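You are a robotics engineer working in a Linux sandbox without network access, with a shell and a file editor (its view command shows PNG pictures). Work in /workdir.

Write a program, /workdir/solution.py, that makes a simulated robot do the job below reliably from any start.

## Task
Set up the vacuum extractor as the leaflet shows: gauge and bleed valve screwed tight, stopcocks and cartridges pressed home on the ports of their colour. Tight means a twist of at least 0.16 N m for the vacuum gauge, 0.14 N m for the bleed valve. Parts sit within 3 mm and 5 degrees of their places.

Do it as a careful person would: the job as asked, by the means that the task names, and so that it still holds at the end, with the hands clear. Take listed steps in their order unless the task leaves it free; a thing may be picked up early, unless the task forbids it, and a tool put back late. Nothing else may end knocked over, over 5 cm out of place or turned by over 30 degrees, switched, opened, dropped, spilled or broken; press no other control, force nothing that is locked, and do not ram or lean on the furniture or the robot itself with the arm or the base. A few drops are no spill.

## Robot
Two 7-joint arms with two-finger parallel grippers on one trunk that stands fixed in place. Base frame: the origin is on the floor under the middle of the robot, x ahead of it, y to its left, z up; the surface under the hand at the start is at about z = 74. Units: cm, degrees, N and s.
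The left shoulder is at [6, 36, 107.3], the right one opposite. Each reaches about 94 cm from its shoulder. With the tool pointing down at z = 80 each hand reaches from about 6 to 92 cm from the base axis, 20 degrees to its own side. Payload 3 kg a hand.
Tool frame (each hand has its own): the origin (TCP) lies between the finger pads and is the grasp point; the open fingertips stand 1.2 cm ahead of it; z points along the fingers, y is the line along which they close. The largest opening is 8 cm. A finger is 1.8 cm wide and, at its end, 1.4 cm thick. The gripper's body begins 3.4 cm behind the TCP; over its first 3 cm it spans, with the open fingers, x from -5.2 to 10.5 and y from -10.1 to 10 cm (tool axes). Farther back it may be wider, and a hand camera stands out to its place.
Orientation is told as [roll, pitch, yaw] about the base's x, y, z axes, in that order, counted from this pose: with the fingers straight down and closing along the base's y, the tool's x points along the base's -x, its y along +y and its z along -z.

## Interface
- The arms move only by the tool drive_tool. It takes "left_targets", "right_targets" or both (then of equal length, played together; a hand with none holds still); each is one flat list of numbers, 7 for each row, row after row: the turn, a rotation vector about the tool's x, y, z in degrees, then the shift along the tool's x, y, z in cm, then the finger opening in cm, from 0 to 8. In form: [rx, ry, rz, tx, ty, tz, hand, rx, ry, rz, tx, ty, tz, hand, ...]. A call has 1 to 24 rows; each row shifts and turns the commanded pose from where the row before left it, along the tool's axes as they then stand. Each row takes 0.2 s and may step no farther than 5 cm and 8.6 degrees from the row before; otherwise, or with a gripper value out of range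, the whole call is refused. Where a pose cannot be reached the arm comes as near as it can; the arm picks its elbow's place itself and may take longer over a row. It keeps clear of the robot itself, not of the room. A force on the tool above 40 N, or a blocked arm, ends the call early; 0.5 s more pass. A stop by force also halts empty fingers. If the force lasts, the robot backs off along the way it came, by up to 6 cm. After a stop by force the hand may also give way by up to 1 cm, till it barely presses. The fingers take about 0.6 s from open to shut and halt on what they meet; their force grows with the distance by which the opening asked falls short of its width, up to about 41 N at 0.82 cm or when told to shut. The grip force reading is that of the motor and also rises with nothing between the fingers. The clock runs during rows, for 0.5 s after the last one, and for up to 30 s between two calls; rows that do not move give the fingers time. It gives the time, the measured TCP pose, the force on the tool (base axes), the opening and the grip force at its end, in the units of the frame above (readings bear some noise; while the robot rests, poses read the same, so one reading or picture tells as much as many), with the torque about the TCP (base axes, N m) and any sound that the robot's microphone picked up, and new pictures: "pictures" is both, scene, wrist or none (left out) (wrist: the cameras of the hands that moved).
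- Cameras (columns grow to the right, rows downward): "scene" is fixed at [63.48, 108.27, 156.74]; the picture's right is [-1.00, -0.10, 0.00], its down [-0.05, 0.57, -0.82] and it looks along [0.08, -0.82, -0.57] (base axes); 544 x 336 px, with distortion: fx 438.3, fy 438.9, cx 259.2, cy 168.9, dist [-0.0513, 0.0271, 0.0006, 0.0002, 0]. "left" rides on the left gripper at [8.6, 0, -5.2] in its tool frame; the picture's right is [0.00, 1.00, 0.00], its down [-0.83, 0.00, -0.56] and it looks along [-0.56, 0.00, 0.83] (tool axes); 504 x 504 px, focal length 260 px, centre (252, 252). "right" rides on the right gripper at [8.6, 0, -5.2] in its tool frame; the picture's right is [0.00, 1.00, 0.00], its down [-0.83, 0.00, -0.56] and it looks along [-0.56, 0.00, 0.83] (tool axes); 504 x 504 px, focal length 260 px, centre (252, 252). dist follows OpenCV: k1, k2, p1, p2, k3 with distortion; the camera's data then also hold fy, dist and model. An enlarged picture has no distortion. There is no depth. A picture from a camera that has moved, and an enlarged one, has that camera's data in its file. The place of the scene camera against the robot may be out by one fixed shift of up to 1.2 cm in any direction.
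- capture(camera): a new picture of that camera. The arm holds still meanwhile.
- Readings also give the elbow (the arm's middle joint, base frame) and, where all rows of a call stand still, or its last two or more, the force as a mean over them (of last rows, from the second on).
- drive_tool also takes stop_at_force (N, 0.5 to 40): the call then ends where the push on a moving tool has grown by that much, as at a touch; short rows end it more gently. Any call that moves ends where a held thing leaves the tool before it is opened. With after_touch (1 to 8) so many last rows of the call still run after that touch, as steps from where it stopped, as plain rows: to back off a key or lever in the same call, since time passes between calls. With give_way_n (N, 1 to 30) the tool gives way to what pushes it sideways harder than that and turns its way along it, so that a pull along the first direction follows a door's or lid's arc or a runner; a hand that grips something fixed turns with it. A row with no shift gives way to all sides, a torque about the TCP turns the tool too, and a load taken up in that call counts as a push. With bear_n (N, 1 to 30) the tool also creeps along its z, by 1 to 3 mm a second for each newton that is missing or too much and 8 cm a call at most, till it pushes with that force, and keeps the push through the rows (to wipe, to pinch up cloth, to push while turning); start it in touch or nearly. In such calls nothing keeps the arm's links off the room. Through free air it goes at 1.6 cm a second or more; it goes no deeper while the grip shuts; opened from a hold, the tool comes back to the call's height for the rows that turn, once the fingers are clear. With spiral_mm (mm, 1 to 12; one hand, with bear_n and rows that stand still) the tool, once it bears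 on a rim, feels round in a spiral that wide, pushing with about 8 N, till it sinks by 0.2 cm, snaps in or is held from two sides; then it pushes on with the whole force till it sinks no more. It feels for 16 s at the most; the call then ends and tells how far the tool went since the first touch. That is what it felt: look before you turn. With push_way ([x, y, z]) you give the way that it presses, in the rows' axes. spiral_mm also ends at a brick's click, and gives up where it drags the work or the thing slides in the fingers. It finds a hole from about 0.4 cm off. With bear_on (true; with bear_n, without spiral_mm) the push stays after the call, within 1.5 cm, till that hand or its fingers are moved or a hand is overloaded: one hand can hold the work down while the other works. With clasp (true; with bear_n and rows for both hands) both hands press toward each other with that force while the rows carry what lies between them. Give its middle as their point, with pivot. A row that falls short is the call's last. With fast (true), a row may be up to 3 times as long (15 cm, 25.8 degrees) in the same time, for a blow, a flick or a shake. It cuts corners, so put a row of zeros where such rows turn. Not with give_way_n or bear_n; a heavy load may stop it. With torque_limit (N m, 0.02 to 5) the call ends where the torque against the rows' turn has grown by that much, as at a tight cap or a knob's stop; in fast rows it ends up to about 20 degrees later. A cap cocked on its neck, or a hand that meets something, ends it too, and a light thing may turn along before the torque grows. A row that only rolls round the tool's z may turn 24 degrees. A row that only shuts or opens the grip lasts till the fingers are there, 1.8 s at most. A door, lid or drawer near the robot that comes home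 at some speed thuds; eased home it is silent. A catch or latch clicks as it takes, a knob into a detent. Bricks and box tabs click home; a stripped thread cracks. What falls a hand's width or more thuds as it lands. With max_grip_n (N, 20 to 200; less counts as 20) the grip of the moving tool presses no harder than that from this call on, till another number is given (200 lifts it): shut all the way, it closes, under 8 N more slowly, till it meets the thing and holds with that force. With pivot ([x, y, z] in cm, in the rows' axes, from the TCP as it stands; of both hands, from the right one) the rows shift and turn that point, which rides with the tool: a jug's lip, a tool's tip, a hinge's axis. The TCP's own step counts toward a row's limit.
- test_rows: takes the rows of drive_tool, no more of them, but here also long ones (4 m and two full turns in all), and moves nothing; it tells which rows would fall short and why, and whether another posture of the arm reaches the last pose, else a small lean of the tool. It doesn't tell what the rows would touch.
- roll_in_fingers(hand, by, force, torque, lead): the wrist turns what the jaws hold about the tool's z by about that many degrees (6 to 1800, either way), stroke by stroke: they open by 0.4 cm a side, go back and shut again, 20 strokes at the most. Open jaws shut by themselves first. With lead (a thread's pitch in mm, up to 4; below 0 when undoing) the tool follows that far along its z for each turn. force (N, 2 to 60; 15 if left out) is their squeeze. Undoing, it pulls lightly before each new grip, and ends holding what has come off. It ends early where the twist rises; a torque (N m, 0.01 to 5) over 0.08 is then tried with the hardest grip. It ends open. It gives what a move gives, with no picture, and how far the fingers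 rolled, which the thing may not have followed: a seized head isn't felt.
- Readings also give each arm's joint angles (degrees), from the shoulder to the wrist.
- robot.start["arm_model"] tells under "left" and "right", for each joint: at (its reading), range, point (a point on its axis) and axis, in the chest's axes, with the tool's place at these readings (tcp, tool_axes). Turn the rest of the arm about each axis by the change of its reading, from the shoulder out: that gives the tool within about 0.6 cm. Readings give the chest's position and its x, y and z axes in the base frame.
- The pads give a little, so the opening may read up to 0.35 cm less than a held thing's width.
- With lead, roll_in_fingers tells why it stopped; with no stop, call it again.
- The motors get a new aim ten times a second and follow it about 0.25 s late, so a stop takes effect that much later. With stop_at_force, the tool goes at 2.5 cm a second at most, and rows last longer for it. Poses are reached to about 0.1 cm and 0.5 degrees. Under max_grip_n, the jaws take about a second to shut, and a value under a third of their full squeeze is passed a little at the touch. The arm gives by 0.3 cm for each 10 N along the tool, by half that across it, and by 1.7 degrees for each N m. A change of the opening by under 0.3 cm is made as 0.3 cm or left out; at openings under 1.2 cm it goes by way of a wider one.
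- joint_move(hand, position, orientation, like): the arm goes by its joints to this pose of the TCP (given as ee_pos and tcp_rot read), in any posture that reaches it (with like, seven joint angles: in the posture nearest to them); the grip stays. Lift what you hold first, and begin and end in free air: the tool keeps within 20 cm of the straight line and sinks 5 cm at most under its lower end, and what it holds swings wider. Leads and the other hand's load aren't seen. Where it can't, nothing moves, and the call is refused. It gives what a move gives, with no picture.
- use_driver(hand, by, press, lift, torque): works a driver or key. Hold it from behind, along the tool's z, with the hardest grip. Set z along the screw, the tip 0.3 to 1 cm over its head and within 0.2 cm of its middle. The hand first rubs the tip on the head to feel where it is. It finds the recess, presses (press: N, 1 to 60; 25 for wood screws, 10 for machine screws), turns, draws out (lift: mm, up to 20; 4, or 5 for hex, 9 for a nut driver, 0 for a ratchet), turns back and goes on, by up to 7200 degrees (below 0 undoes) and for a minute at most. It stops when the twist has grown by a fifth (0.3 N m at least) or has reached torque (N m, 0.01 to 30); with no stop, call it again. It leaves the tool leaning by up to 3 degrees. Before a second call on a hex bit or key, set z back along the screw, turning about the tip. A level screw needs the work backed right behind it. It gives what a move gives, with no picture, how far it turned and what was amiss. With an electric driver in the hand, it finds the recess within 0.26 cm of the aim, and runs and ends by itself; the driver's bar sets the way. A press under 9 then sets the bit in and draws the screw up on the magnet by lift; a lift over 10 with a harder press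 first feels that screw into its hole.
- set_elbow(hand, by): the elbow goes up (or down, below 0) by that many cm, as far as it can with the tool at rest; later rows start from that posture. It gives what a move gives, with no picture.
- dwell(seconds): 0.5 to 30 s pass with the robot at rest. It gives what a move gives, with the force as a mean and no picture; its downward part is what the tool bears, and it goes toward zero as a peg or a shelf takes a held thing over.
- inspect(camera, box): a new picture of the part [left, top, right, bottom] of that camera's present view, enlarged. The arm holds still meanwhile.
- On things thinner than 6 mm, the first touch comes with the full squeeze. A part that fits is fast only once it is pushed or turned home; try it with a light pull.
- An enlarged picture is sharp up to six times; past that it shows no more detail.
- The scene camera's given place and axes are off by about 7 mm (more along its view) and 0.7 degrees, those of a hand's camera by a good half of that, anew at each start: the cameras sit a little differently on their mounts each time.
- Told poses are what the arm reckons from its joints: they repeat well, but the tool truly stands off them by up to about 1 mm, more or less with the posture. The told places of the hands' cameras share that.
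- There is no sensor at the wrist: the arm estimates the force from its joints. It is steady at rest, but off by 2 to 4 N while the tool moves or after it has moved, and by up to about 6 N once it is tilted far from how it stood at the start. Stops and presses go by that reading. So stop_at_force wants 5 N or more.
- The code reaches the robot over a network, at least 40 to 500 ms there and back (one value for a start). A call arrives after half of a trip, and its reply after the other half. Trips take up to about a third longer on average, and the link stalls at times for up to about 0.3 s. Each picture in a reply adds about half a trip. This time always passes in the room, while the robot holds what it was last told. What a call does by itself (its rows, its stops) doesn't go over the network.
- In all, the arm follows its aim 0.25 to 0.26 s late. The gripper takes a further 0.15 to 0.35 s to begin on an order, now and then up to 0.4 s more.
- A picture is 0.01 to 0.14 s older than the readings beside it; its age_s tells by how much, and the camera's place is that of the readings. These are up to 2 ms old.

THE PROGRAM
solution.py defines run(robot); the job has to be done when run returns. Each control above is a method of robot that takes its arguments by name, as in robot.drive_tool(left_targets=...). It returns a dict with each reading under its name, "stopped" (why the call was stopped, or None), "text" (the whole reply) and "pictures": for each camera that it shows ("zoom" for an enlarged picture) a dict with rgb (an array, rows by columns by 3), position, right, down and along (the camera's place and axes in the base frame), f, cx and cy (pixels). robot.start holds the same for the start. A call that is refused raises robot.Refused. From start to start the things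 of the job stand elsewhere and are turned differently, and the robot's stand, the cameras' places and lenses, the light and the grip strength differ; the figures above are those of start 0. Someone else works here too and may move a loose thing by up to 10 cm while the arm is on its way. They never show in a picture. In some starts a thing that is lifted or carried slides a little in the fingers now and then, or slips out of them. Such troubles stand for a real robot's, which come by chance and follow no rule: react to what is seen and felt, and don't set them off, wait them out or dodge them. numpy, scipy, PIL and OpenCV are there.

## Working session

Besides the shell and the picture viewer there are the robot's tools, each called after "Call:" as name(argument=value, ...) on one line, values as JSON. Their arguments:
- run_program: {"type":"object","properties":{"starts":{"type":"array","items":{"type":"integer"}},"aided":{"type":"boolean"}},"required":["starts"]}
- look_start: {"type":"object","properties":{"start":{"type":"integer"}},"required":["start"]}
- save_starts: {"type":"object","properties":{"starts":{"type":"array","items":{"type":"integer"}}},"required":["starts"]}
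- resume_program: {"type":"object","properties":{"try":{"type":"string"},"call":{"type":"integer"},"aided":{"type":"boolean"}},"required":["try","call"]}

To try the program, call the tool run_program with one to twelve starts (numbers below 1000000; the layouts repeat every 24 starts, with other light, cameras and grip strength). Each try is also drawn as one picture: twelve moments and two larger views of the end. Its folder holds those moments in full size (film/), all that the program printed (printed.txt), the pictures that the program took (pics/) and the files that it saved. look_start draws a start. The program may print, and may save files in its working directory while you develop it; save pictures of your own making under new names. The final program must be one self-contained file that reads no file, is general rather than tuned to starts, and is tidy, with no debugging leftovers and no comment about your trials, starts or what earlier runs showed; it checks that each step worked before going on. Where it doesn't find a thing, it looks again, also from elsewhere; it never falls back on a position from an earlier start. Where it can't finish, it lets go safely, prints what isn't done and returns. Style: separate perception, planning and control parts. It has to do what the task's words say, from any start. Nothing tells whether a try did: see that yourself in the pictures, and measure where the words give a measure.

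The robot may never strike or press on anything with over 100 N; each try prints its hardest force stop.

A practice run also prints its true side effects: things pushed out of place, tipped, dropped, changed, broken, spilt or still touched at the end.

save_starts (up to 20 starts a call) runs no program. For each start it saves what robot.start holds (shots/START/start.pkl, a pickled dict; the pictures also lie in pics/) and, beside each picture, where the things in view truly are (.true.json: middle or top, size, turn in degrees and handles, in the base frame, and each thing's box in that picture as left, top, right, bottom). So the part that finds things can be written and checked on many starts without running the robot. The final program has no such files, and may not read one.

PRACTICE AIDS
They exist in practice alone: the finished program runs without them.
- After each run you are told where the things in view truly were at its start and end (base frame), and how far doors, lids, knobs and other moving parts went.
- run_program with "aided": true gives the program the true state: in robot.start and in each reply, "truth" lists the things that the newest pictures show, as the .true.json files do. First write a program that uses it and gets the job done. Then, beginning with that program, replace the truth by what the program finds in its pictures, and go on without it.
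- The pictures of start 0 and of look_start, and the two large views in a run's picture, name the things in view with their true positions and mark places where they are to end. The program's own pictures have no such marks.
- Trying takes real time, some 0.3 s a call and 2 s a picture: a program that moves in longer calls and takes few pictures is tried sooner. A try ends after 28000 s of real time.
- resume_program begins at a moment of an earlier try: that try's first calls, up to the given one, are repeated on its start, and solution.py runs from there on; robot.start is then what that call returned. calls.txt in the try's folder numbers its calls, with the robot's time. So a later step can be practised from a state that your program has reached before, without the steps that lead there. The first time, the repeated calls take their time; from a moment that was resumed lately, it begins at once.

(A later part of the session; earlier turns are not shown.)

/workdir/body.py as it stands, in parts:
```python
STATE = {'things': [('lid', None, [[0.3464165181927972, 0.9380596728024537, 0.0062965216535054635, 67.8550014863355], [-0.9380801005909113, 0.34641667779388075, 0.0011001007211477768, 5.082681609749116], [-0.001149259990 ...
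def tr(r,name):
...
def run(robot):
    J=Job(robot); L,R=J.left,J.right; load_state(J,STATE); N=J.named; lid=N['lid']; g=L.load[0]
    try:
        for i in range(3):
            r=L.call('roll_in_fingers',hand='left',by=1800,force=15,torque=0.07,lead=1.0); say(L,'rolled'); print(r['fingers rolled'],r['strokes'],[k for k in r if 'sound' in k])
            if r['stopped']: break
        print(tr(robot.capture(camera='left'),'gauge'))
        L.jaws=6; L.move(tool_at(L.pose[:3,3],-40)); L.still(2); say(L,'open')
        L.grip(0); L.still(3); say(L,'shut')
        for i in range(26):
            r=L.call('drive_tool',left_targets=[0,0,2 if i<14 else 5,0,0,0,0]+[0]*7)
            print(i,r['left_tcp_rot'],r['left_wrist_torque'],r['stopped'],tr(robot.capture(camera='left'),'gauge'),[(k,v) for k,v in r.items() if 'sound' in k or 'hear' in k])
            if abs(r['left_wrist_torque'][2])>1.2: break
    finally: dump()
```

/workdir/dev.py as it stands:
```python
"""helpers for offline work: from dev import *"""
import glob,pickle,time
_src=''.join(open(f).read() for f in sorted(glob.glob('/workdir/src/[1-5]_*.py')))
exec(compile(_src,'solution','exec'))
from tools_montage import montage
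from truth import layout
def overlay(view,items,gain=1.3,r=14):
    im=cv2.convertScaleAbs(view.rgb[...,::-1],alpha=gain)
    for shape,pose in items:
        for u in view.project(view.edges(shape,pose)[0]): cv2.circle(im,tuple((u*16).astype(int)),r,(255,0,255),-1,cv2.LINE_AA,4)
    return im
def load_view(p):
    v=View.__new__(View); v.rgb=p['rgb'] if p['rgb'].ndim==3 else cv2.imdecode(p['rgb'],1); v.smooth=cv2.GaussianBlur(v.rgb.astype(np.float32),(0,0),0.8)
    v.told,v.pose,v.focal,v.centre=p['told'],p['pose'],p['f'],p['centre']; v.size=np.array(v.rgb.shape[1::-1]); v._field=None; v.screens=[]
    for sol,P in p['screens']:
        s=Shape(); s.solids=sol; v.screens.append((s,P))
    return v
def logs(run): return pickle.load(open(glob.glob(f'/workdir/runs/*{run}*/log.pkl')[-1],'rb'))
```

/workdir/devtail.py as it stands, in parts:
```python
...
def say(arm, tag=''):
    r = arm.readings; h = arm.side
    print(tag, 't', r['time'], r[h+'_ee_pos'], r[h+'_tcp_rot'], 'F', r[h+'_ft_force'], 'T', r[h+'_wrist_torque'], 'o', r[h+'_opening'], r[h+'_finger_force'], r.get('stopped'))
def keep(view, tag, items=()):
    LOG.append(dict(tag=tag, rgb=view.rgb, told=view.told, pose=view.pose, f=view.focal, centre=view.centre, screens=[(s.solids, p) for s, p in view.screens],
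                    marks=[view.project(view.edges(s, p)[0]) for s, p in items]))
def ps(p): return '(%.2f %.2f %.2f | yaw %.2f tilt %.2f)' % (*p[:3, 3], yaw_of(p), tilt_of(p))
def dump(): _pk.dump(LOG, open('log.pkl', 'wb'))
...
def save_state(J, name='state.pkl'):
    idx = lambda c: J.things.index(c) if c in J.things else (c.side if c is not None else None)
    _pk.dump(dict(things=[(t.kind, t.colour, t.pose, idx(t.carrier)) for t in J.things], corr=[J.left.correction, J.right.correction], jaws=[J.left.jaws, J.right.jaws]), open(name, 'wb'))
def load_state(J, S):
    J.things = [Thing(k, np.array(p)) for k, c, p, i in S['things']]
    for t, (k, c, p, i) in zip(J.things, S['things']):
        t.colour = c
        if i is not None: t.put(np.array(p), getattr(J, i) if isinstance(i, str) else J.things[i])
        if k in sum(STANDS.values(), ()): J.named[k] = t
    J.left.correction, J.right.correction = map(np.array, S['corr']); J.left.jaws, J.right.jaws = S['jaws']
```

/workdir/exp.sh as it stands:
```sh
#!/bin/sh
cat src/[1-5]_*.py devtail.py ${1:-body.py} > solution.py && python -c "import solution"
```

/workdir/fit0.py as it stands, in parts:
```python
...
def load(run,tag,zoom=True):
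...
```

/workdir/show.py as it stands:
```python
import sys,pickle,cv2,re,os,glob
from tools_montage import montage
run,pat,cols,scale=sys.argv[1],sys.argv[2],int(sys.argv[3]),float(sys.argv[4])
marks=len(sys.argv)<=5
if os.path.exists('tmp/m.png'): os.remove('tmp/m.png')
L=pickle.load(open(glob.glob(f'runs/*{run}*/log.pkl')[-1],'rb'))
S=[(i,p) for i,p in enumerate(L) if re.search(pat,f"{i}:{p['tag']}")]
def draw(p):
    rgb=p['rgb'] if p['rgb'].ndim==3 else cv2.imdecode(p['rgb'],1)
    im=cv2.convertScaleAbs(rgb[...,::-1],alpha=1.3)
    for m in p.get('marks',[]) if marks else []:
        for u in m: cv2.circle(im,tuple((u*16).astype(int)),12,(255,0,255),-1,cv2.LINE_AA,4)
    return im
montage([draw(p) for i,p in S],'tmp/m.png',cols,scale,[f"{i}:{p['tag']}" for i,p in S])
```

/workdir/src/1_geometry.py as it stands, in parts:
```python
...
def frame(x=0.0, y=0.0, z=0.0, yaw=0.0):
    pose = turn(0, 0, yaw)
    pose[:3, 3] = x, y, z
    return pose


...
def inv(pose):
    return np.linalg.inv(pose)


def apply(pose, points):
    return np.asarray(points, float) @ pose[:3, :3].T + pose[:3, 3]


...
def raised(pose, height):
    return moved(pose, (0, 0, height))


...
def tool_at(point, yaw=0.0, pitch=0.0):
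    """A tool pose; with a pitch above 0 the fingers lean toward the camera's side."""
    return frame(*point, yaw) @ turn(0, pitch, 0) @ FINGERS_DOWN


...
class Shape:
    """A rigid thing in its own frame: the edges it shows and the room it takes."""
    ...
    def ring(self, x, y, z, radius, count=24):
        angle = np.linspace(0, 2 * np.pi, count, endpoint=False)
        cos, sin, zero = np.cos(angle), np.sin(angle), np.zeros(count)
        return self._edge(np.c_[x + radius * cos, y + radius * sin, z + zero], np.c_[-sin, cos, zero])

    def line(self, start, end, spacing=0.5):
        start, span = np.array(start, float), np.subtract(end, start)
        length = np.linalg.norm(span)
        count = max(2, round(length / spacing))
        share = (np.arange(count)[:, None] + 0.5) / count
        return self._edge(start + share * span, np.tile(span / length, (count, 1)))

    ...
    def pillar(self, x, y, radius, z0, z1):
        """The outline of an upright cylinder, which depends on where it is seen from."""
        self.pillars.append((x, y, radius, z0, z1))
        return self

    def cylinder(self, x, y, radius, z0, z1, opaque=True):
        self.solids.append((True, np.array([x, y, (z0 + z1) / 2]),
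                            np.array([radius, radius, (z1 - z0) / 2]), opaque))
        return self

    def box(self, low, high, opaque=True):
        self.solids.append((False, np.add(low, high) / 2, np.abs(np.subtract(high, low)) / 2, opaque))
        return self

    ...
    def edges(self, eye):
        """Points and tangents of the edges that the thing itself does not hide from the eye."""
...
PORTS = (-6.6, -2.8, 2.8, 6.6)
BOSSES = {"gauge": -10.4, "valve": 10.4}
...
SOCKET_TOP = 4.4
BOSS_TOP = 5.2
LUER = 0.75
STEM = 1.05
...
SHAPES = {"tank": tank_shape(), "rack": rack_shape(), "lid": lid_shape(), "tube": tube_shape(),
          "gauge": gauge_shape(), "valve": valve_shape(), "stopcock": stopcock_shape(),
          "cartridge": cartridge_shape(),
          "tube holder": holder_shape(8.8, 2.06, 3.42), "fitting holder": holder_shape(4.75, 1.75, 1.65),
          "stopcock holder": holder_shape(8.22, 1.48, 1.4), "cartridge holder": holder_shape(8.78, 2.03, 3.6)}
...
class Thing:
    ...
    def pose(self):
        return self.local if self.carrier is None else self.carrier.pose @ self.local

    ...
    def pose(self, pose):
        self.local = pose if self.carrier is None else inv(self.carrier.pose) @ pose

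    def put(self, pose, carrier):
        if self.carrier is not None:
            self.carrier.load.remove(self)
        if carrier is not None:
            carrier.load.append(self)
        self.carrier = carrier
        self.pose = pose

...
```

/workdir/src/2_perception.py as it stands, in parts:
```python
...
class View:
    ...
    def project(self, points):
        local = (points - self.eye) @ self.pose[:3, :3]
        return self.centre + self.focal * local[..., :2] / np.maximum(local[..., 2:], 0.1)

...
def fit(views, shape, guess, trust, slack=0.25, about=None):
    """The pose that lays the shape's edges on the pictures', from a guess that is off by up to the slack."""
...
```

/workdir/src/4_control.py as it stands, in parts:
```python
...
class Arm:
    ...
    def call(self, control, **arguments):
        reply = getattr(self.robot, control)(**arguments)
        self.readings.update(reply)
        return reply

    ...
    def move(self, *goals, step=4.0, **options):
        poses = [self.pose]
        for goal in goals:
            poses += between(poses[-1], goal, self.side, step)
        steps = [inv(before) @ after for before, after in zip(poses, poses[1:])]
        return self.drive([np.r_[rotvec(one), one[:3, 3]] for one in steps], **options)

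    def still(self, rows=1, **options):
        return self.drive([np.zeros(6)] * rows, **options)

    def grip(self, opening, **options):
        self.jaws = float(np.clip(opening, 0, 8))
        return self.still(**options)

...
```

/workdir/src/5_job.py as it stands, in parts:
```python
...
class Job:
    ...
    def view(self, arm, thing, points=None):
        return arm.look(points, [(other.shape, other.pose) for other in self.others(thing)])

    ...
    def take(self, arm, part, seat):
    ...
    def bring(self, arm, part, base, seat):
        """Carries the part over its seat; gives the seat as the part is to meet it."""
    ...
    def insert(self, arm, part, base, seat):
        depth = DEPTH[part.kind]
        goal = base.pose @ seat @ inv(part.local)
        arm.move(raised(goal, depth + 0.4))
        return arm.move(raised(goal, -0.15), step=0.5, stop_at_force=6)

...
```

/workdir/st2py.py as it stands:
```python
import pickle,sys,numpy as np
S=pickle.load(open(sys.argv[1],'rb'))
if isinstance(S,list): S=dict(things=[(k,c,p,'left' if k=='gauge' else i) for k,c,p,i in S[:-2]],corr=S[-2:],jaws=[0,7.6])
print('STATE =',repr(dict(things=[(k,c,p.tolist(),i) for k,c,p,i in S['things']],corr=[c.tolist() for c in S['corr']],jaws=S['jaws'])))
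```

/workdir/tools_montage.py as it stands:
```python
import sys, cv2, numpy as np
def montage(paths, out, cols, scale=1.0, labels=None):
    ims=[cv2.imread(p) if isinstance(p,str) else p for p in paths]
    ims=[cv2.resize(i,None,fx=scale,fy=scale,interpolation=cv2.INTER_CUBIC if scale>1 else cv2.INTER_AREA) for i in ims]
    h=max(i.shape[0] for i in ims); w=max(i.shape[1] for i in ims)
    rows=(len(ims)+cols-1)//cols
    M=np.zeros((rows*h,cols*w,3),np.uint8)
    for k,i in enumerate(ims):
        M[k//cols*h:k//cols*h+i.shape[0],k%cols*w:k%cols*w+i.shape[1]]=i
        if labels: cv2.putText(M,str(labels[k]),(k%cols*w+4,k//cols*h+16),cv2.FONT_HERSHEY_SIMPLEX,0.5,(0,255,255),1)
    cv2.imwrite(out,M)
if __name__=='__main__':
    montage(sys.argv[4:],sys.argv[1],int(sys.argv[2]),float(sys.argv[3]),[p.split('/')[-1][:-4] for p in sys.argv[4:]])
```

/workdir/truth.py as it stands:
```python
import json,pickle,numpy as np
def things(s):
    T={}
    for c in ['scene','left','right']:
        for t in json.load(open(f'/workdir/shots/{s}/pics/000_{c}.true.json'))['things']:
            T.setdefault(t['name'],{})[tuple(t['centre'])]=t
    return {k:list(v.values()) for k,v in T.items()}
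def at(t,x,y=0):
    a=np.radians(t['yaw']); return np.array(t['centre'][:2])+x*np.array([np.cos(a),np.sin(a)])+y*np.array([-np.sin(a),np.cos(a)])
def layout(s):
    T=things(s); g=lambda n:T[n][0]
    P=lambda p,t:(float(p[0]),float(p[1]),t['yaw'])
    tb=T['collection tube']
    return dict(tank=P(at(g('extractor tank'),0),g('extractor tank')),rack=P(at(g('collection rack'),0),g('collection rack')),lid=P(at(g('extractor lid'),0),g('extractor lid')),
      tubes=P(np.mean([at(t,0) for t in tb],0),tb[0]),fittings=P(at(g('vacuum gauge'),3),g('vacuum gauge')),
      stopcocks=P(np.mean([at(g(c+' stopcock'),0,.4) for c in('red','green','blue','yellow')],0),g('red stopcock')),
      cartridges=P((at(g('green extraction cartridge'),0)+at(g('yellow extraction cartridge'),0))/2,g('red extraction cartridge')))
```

```bash
cd /workdir; cut -c1-200 runs/015*/printed.txt | head -12
```

```text
rolled t 479.2 [64.22, 14.75, 90.86] [-0.9, -0.7, -119.4] F [0.0, 0.2, 1.2] T [0.06, -0.11, -0.06] o 6.03 0.0 None
600.0 10 []
rolled t 558.8 [64.26, 14.8, 90.92] [-0.9, 0.8, 1.9] F [0.1, -0.7, 1.1] T [0.05, -0.01, -0.06] o 6.01 0.0 None
420.0 10 []
rolled t 614.4 [64.21, 14.75, 90.88] [-0.5, -1.1, -157.3] F [0.9, -0.1, -0.2] T [0.15, 0.05, -0.01] o 5.93 0.0 the twist at the wrist rose to the torque asked for
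372.0 8 []
[([64.3, 14.8, 89.4], -93.0, 0)]
open t 619.4 [64.25, 14.81, 90.91] [-0.1, 0.0, -39.9] F [-0.7, -0.2, 0.3] T [0.07, -0.19, -0.02] o 5.93 0.1 None
shut t 622.4 [64.24, 14.8, 90.9] [-0.1, 0.0, -39.9] F [-1.3, -1.1, 0.6] T [0.17, -0.22, -0.03] o 3.87 42.2 None
0 [-0.1, 0.0, -41.6] [-0.13, -0.13, 0.15] None [([64.3, 14.9, 89.4], -95.0, 0)] []
1 [-0.1, 0.0, -43.5] [-0.01, -0.06, 0.17] None [([64.3, 14.9, 89.4], -97.0, 0)] []
2 [-0.1, 0.0, -45.5] [0.04, -0.06, 0.15] None [([64.3, 14.9, 89.4], -99.0, 0)] []
```

```bash
cd /workdir
sed -i 's/^SYMMETRY = .*/SYMMETRY = {"rack": (0,), "lid": (0,), "stopcock": (0,), "gauge": (0,), "valve": (0,)}/' src/3_planning.py
python st2py.py runs/012_start4/state.pkl > body.py; cat >> body.py <<'EOF'
def tr(r,name):
    return [(t['centre'],t['yaw'],t['tilt']) for t in (r.get('truth') or {}).get('things',[]) if name in t['name']] if isinstance(r.get('truth'),dict) else [(t['centre'],t['yaw'],t['tilt']) for t in r.get('truth') or [] if name in t['name']]
def run(robot):
    J=Job(robot); L,R=J.left,J.right; load_state(J,STATE); N=J.named; lid=N['lid']; g=L.load[0]
    def screw(g,tq,name):
        g.put(raised(g.pose,-0.4),lid); print(tr(robot.capture(camera='left'),name))
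        for i in range(4):
            r=L.call('roll_in_fingers',hand='left',by=1800,force=15,torque=tq,lead=1.0); say(L,'rolled'); print(r['fingers rolled'],r['strokes'],[k for k in r if not k.startswith(('left','right'))])
            if r['stopped']: break
        print(tr(robot.capture(camera='left'),name)); L.jaws=round(L.opening,1)
    try:
        screw(g,0.32,'gauge'); L.move(raised(L.pose,4))
        g=N['fitting holder'].load[0]; seat=frame(BOSSES['valve'],0,BOSS_TOP-STEM)
        J.take(L,g,lid.pose@seat); seat=J.bring(L,g,lid,seat); J.insert(L,g,lid,seat); say(L,'in'); print('   rel',ps(inv(lid.pose)@g.pose)); keep(J.view(L,g,apply(g.pose,g.shape.corners)),'in')
        screw(g,0.12,'valve')
        L.move(tool_at(L.pose[:3,3],-40)); L.still(2); say(L,'open')
        L.grip(0); L.still(3); say(L,'shut')
        for i in range(16):
            r=L.call('drive_tool',left_targets=[0,0,2,0,0,0,0]+[0]*7)
            print(i,r['left_tcp_rot'],r['left_wrist_torque'],r['stopped'],tr(robot.capture(camera='left'),'valve'),[k for k in r if not k.startswith(('left','right'))])
        L.grip(4); L.move(raised(L.pose,4))
        g=[p for p in N['stopcock holder'].load if p.colour=='red'][0]; seat=frame(PORTS[0],0,SOCKET_TOP-LUER)
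        J.take(R,g,lid.pose@seat); say(R,'held'); seat=J.bring(R,g,lid,seat); J.insert(R,g,lid,seat); say(R,'in'); print('   rel',ps(inv(lid.pose)@g.pose)); save_state(J); keep(J.view(R,g,apply(g.pose,g.shape.corners)),'in')
        for i in range(12):
            r=R.call('drive_tool',right_targets=[0,0,0,0,0,0.11,0]+[0]*7)
            print(i,r['right_ee_pos'],r['right_ft_force'],r['stopped'],tr(robot.capture(camera='right'),'red stop'),[(k,r[k]) for k in r if not k.startswith(('left','right','chest','text','pict','truth','time','stopped'))])
            if r['right_ft_force'][2]>32: break
        keep(J.view(R,g,apply(g.pose,g.shape.corners)),'pushed')
    finally: dump()
EOF
./exp.sh
```

```text
(no output)
```

Call:
resume_program(try="012_start4", call=265, aided=true)

```text
start 4: the program ran to its end; ended at 704 s after 120 calls; force stops 0; side effects: vm tap red is still touched; picture: runs/016_start4/film.png
truly, at the start (base frame, cm): extractor tank middle [78.1, 3.1, 79.8], turned -73.0 degrees; collection rack middle [59.2, 29.4, 79.0], turned -85.0 degrees; collection tube middle [84.1, 36.0, 79.3], turned -95.0 degrees; collection tube middle [83.7, 31.6, 79.3], turned -95.0 degrees; collection tube middle [83.3, 27.1, 79.3], turned -95.0 degrees; collection tube middle [82.9, 22.6, 79.3], turned -95.0 degrees; extractor lid middle [59.4, -25.9, 76.6], turned -85.0 degrees; vacuum gauge middle [70.4, 34.5, 76.5], turned -107.0 degrees; bleed valve middle [68.7, 28.7, 76.4], turned -107.0 degrees; red stopcock middle [70.6, -27.8, 76.3], turned -90.0 degrees; yellow stopcock middle [70.7, -18.8, 76.3], turned -90.0 degrees; green stopcock middle [70.6, -32.3, 76.3], turned -90.0 degrees; blue stopcock middle [70.7, -23.3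, 76.3], turned -90.0 degrees; red extraction cartridge middle [81.7, -23.7, 78.2], turned -63.0 degrees; yellow extraction cartridge middle [85.8, -31.7, 78.2], turned -63.0 degrees; green extraction cartridge middle [79.7, -19.7, 78.2], turned -63.0 degrees
truly, at the end (base frame, cm): extractor tank middle [68.0, 5.1, 79.8], turned -70.0 degrees; collection rack middle [68.0, 5.1, 80.0], turned -69.0 degrees; extractor lid middle [68.0, 5.1, 85.9], turned -70.0 degrees; vacuum gauge middle [64.4, 14.9, 89.4], turned -110.0 degrees; bleed valve middle [71.5, -4.6, 89.3], turned -69.0 degrees; red stopcock middle [65.4, 11.2, 88.7], turned -70.0 degrees; yellow stopcock middle [70.7, -18.8, 76.3], turned -90.0 degrees; green stopcock middle [70.6, -32.3, 76.3], turned -90.0 degrees; blue stopcock middle [70.6, -23.3, 76.3], turned -90.0 degrees; red extraction cartridge middle [81.7, -23.7, 78.2], turned -63.0 degrees; yellow extraction cartridge middle [85.8, -31.7, 78.2], turned -63.0 degrees; green extraction cartridge middle [79.7, -19.7, 78.2], turned -63.0 degrees; blue extraction cartridge middle [83.7, -27.7, 78.2], turned -63.0 degrees; gauge block middle [69.5, 31.6, 74.8], turned -107.0 degrees; collection tube block middle [83.5, 29.3, 75.7], turned -95.0 degrees; leaflet middle [104.3, 8.8, 87.3], turned -87.0 degrees
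 'pictures']
14 [0.0, 0.2, -69.2] [0.04, -0.12, 0.37] None [([71.5, -4.7, 89.3], -70.0, 0)] ['stopped', 'text', 'time', 'chest position', 'chest axes', 'truth', 'pictures']
15 [0.0, 0.2, -71.2] [-0.07, -0.23, 0.27] None [([71.5, -4.6, 89.3], -69.0, 0)] ['stopped', 'text', 'time', 'chest position', 'chest axes', 'truth', 'pictures']
  locate stopcock holder 0.83 (71.05 -25.48 74.00 | yaw -90.28 tilt 0.01) change [ 0.02 -0.01 -0.01] rot [0.  0.  0.1]
  measure red stopcock 0.70 (71.03 -27.77 74.63 | yaw -90.27 tilt 0.04) change [ 0.04 -0.01  0.01] rot [-0.    0.03  0.  ]
  measure_held red stopcock 0.67 (71.06 -27.73 79.65 | yaw -90.28 tilt 0.81) change [-0.05  0.04 -0.04] rot [-0.06 -0.76  0.  ]
held t 674.9 [71.05, -27.76, 83.74] [0.1, 0.1, 89.7] F [2.0, -0.6, -1.3] T [0.11, 0.28, -0.08] o 0.99 41.9 None
  locate tank 0.87 (67.98 5.13 74.03 | yaw -69.96 tilt 0.04) change [-0.07  0.02 -0.01] rot [ 0.    0.   -0.25]
  measure_held red stopcock 0.81 (65.74 11.38 89.68 | yaw -70.17 tilt 0.68) change [-0.    0.04 -0.03] rot [-0.15 -0.36 -0.02]
  measure_seat lid 0.84 (67.92 5.20 83.31 | yaw -70.01 tilt 0.38) change [-0.02 -0.06  0.  ] rot [ 0.   -0.    0.03]
in t 688.5 [65.72, 11.46, 91.21] [0.3, 1.2, 110.3] F [0.9, 0.3, 1.1] T [0.09, 0.08, -0.04] o 0.99 42.0 stopped in row 3 (right hand): the force on the tool changed by as much as was asked; the commanded pose now lies on the row's line, as far along as the tool got
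   rel (-6.60 0.00 3.83 | yaw 0.34 tilt 0.14)
0 [65.72, 11.47, 91.2] [1.1, 0.3, 2.7] None [([65.4, 11.2, 88.8], -70.0, 1)] []
1 [65.72, 11.47, 91.19] [0.5, -0.3, 4.2] None [([65.4, 11.2, 88.8], -70.0, 1)] []
2 [65.72, 11.47, 91.19] [0.1, -0.7, 5.7] None [([65.4, 11.2, 88.8], -70.0, 1)] []
3 [65.72, 11.48, 91.19] [-0.4, -1.2, 7.3] None [([65.4, 11.2, 88.8], -70.0, 1)] []
4 [65.72, 11.48, 91.19] [-1.0, -1.5, 8.9] None [([65.4, 11.2, 88.8], -70.0, 1)] []
5 [65.72, 11.49, 91.18] [-2.0, -2.4, 11.8] None [([65.4, 11.2, 88.8], -70.0, 1)] []
6 [65.72, 11.49, 91.18] [-2.5, -2.9, 13.6] None [([65.4, 11.2, 88.8], -70.0, 1)] []
7 [65.72, 11.49, 91.17] [-3.0, -3.2, 15.1] None [([65.4, 11.2, 88.7], -70.0, 1)] []
8 [65.71, 11.45, 91.08] [-3.9, -2.9, 16.8] None [([65.4, 11.2, 88.7], -70.0, 1)] [('heard', 'snap')]
9 [65.71, 11.45, 91.08] [-4.3, -3.2, 18.4] None [([65.4, 11.2, 88.7], -70.0, 1)] []
10 [65.71, 11.46, 91.08] [-4.8, -3.8, 20.0] None [([65.4, 11.2, 88.7], -70.0, 1)] []
11 [65.71, 11.46, 91.08] [-5.4, -4.2, 21.6] None [([65.4, 11.2, 88.7], -70.0, 1)] []
```

```bash
cd /workdir; cut -c1-200 runs/016*/printed.txt | head -40
```

```text
[([64.4, 14.8, 89.8], -109.0, 0)]
rolled t 471.4 [64.34, 14.72, 90.8] [-0.5, -0.5, 119.5] F [-0.7, -1.4, -0.6] T [0.24, -0.09, -0.04] o 6.03 0.1 None
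1080.0 7 ['stopped', 'text', 'time', 'chest position', 'chest axes', 'fingers rolled', 'strokes', 'truth', 'pictures']
rolled t 514.8 [64.38, 14.8, 90.72] [-0.6, 0.4, 170.6] F [0.1, -1.0, -0.9] T [0.2, -0.09, -0.03] o 5.98 0.0 the twist at the wrist rose to the torque asked for
312.0 4 ['stopped', 'text', 'time', 'chest position', 'chest axes', 'fingers rolled', 'strokes', 'truth', 'pictures']
[([64.4, 14.9, 89.4], -110.0, 0)]
  locate fitting holder 0.70 (69.52 31.59 74.04 | yaw -107.18 tilt 0.01) change [-0.03  0.02  0.01] rot [ 0.    0.   -0.18]
  measure valve 0.49 (68.65 28.68 74.64 | yaw -107.18 tilt 0.04) change [0.04 0.03 0.  ] rot [ 0.    0.03 -0.  ]
  measure_held valve 0.56 (68.65 28.78 79.65 | yaw -107.19 tilt 1.10) change [0.11 0.06 0.01] rot [-0.14  1.06  0.01]
  locate tank 0.78 (67.98 5.06 74.04 | yaw -69.71 tilt 0.04) change [-0.01  0.17  0.  ] rot [-0.01  0.    0.07]
  measure_held valve 0.64 (71.73 -4.57 90.50 | yaw -69.59 tilt 0.48) change [ 0.02  0.   -0.07] rot [ 0.03  0.11 -0.  ]
  measure_seat lid 0.84 (67.99 5.13 83.32 | yaw -69.78 tilt 0.38) change [ 0.01 -0.03 -0.  ] rot [ 0.    0.   -0.12]
in t 545.9 [71.57, -4.65, 91.41] [-0.6, -0.8, -29.9] F [-1.7, 0.4, -3.2] T [-0.04, -0.07, -0.09] o 2.47 41.6 stopped in row 4 (left hand): the force on the tool changed by as much as was asked; the co
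   rel (10.36 -0.08 4.88 | yaw 0.09 tilt 0.12)
[([71.7, -4.6, 90.0], -69.0, 1)]
rolled t 620.9 [71.5, -4.69, 91.21] [1.3, 0.1, -142.0] F [-1.0, -0.5, 0.7] T [0.03, -0.12, -0.02] o 3.9 0.0 the twist at the wrist rose to the torque asked for
1063.0 8 ['stopped', 'text', 'time', 'chest position', 'chest axes', 'fingers rolled', 'strokes', 'truth', 'pictures']
[([71.6, -4.6, 89.3], -59.0, 0)]
open t 625.4 [71.5, -4.72, 91.19] [-0.2, -0.1, -39.6] F [-1.4, 0.4, 0.8] T [0.0, -0.19, 0.02] o 3.9 0.1 None
shut t 627.8 [71.5, -4.74, 91.19] [-0.2, -0.1, -39.6] F [-1.6, 0.3, 0.6] T [-0.09, -0.14, 0.04] o 2.44 41.9 None
0 [-0.2, -0.1, -41.3] [-0.02, -0.06, 0.23] None [([71.5, -4.7, 89.3], -61.0, 0)] ['stopped', 'text', 'time', 'chest position', 'chest axes', 'truth', 'pictures']
1 [-0.2, 0.0, -43.4] [0.11, -0.11, 0.27] None [([71.5, -4.7, 89.3], -63.0, 0)] ['stopped', 'text', 'time', 'chest position', 'chest axes', 'truth', 'pictures']
2 [-0.2, 0.0, -45.4] [-0.12, -0.03, 0.32] None [([71.5, -4.7, 89.3], -65.0, 0)] ['stopped', 'text', 'time', 'chest position', 'chest axes', 'truth', 'pictures']
3 [-0.1, 0.1, -47.4] [-0.01, -0.13, 0.33] None [([71.6, -4.6, 89.3], -67.0, 0)] ['stopped', 'text', 'time', 'chest position', 'chest axes', 'truth', 'pictures']
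4 [-0.1, 0.1, -49.2] [0.26, -0.08, 0.35] None [([71.5, -4.6, 89.3], -69.0, 0)] ['stopped', 'text', 'time', 'chest position', 'chest axes', 'truth', 'pictures']
5 [0.0, 0.2, -51.2] [0.08, 0.07, 0.28] None [([71.5, -4.7, 89.3], -70.0, 0)] ['stopped', 'text', 'time', 'chest position', 'chest axes', 'truth', 'pictures']
6 [0.0, 0.2, -53.3] [-0.06, -0.2, 0.17] None [([71.5, -4.6, 89.3], -69.0, 0)] ['stopped', 'text', 'time', 'chest position', 'chest axes', 'truth', 'pictures']
7 [0.0, 0.2, -55.3] [-0.02, -0.06, 0.28] None [([71.5, -4.6, 89.3], -70.0, 0)] ['stopped', 'text', 'time', 'chest position', 'chest axes', 'truth', 'pictures']
8 [0.0, 0.2, -57.3] [0.06, 0.02, 0.29] None [([71.5, -4.7, 89.3], -70.0, 0)] ['stopped', 'text', 'time', 'chest position', 'chest axes', 'truth', 'pictures']
9 [0.0, 0.2, -58.9] [0.07, -0.05, 0.37] None [([71.5, -4.7, 89.3], -70.0, 0)] ['stopped', 'text', 'time', 'chest position', 'chest axes', 'truth', 'pictures']
10 [-0.1, 0.2, -60.9] [-0.05, -0.25, 0.5] None [([71.5, -4.6, 89.3], -70.0, 0)] ['stopped', 'text', 'time', 'chest position', 'chest axes', 'truth', 'pictures']
11 [-0.2, 0.2, -62.7] [-0.02, 0.03, 0.55] None [([71.5, -4.6, 89.3], -70.0, 0)] ['stopped', 'text', 'time', 'chest position', 'chest axes', 'truth', 'pictures']
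12 [-0.1, 0.2, -65.2] [-0.06, -0.09, 0.47] None [([71.5, -4.7, 89.3], -70.0, 0)] ['stopped', 'text', 'time', 'chest position', 'chest axes', 'truth', 'pictures']
13 [0.0, 0.2, -67.1] [-0.06, -0.19, 0.37] None [([71.5, -4.7, 89.3], -70.0, 0)] ['stopped', 'text', 'time', 'chest position', 'chest axes', 'truth', 'pictures']
14 [0.0, 0.2, -69.2] [0.04, -0.12, 0.37] None [([71.5, -4.7, 89.3], -70.0, 0)] ['stopped', 'text', 'time', 'chest position', 'chest axes', 'truth', 'pictures']
15 [0.0, 0.2, -71.2] [-0.07, -0.23, 0.27] None [([71.5, -4.6, 89.3], -69.0, 0)] ['stopped', 'text', 'time', 'chest position', 'chest axes', 'truth', 'pictures']
  locate stopcock holder 0.83 (71.05 -25.48 74.00 | yaw -90.28 tilt 0.01) change [ 0.02 -0.01 -0.01] rot [0.  0.  0.1]
  measure red stopcock 0.70 (71.03 -27.77 74.63 | yaw -90.27 tilt 0.04) change [ 0.04 -0.01  0.01] rot [-0.    0.03  0.  ]
  measure_held red stopcock 0.67 (71.06 -27.73 79.65 | yaw -90.28 tilt 0.81) change [-0.05  0.04 -0.04] rot [-0.06 -0.76  0.  ]
held t 674.9 [71.05, -27.76, 83.74] [0.1, 0.1, 89.7] F [2.0, -0.6, -1.3] T [0.11, 0.28, -0.08] o 0.99 41.9 None
```

```bash
cd /workdir
python show.py 016 '(stopcock|pushed|in$|valve)' 4 0.75
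```

```text
(no output)
```

View /workdir/tmp/m.png

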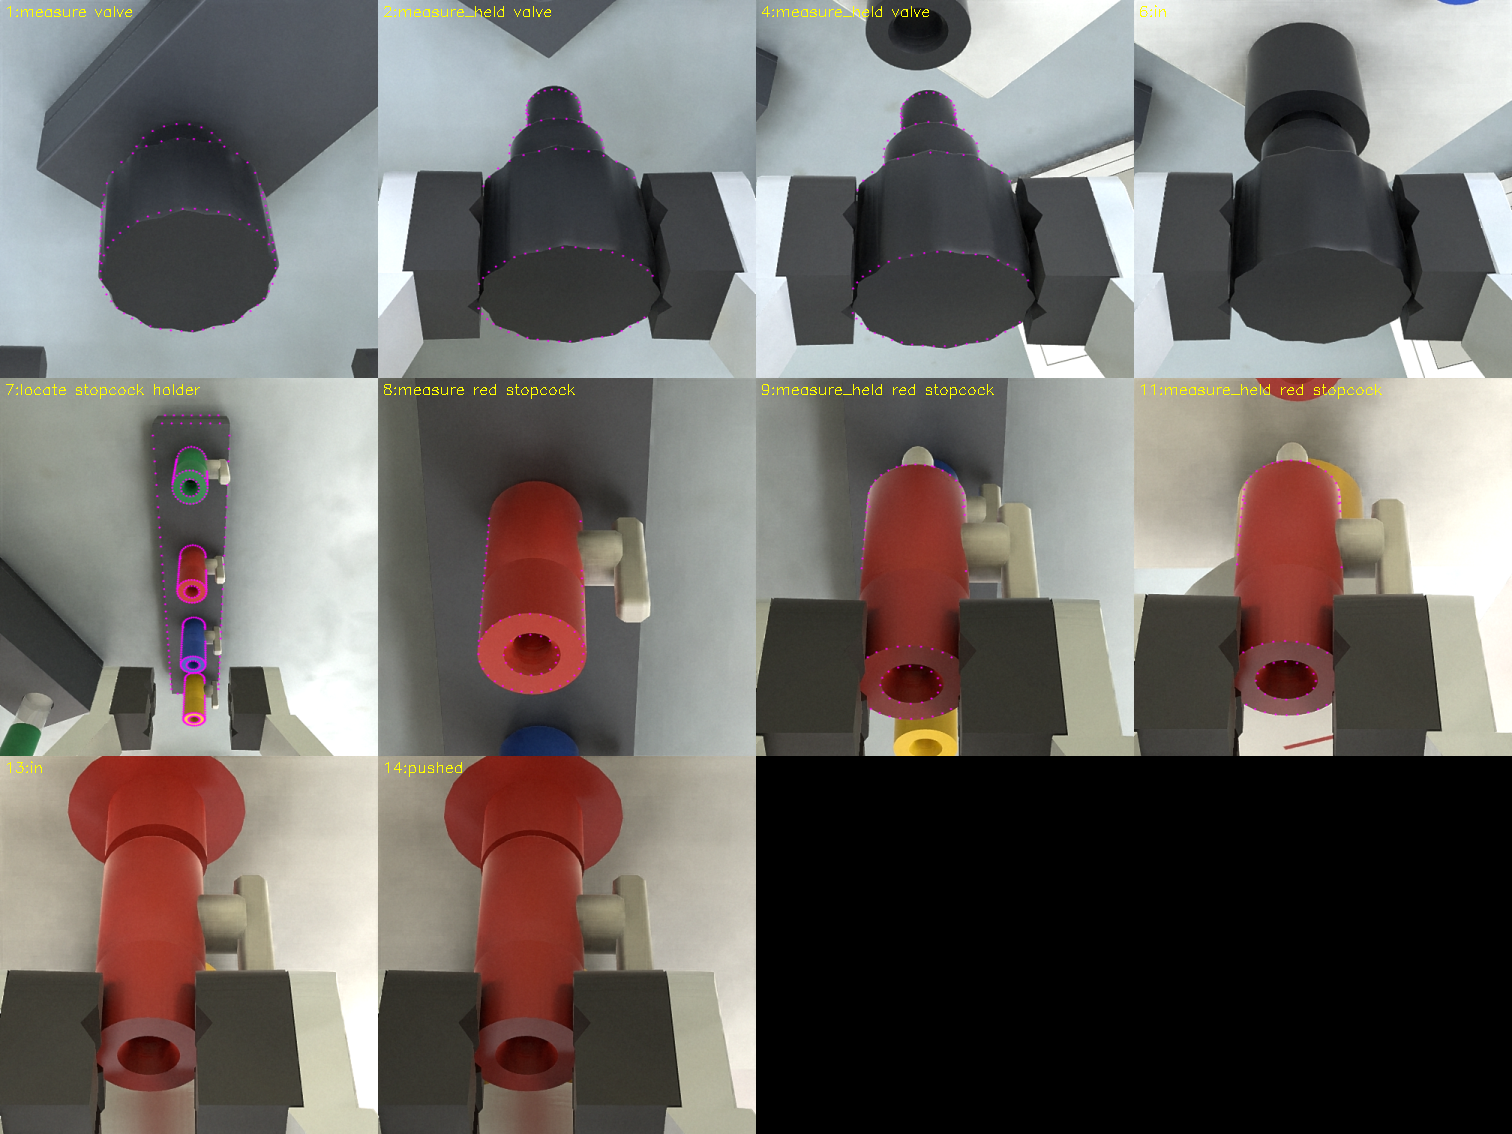

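```bash
cd /workdir && cat > t1.py <<'EOF'
from dev import *
L=logs('016')
def sc(x,y0,y1,z0,z1):
    shape = Shape().ring(0, 0, 3.48, 0.6, 32).ring(0, 0, 3.5, 0.31, 16).ring(0, 0, 0.8, 0.6, 32).ring(0,0,0.03,0.18,16)
    shape.pillar(0, 0, 0.605, 0.85, 3.4).pillar(0, 0, 0.195, 0.1, 0.7)
    shape.cylinder(0, 0, 0.6, LUER, 3.48).cylinder(0, 0, 0.18, 0, LUER)
    for a in (-x,x):
        for b in (y0,y1): shape.line((a,b,z0),(a,b,z1),0.2)
        for z in (z0,z1): shape.line((a,y0,z),(a,y1,z),0.12)
    for b in (y0,y1): shape.line((-x,b,z1),(x,b,z1),0.15)
    return shape.box((-x, y0, z0), (x, y1, z1)).box((-0.3, -1.0, 1.35), (0.3, -0.5, 2.0))
S=sc(0.2,-1.38,-1.02,0.95,2.8); ims=[]
for i,P in ((8,frame(71.03,-27.77,74.63,-90.27)),(11,frame(65.74,11.38,89.68,-70.17))):
    v=load_view(L[i]); P=fit([v],SHAPES['stopcock'],P,(1,1,.1,2,2,.01),0.1)
    im=cv2.resize(v.rgb[...,::-1],None,fx=1.6,fy=1.6,interpolation=cv2.INTER_CUBIC)
    for u in v.project(v.edges(S,P)[0]): cv2.circle(im,tuple(((u*1.6+.3)*16).astype(int)),22,(255,0,255),-1,cv2.LINE_AA,4)
    ims.append(im)
cv2.imwrite('tmp/m.png',np.hstack(ims))
EOF
rm tmp/m.png; python t1.py
```

```text
(no output)
```

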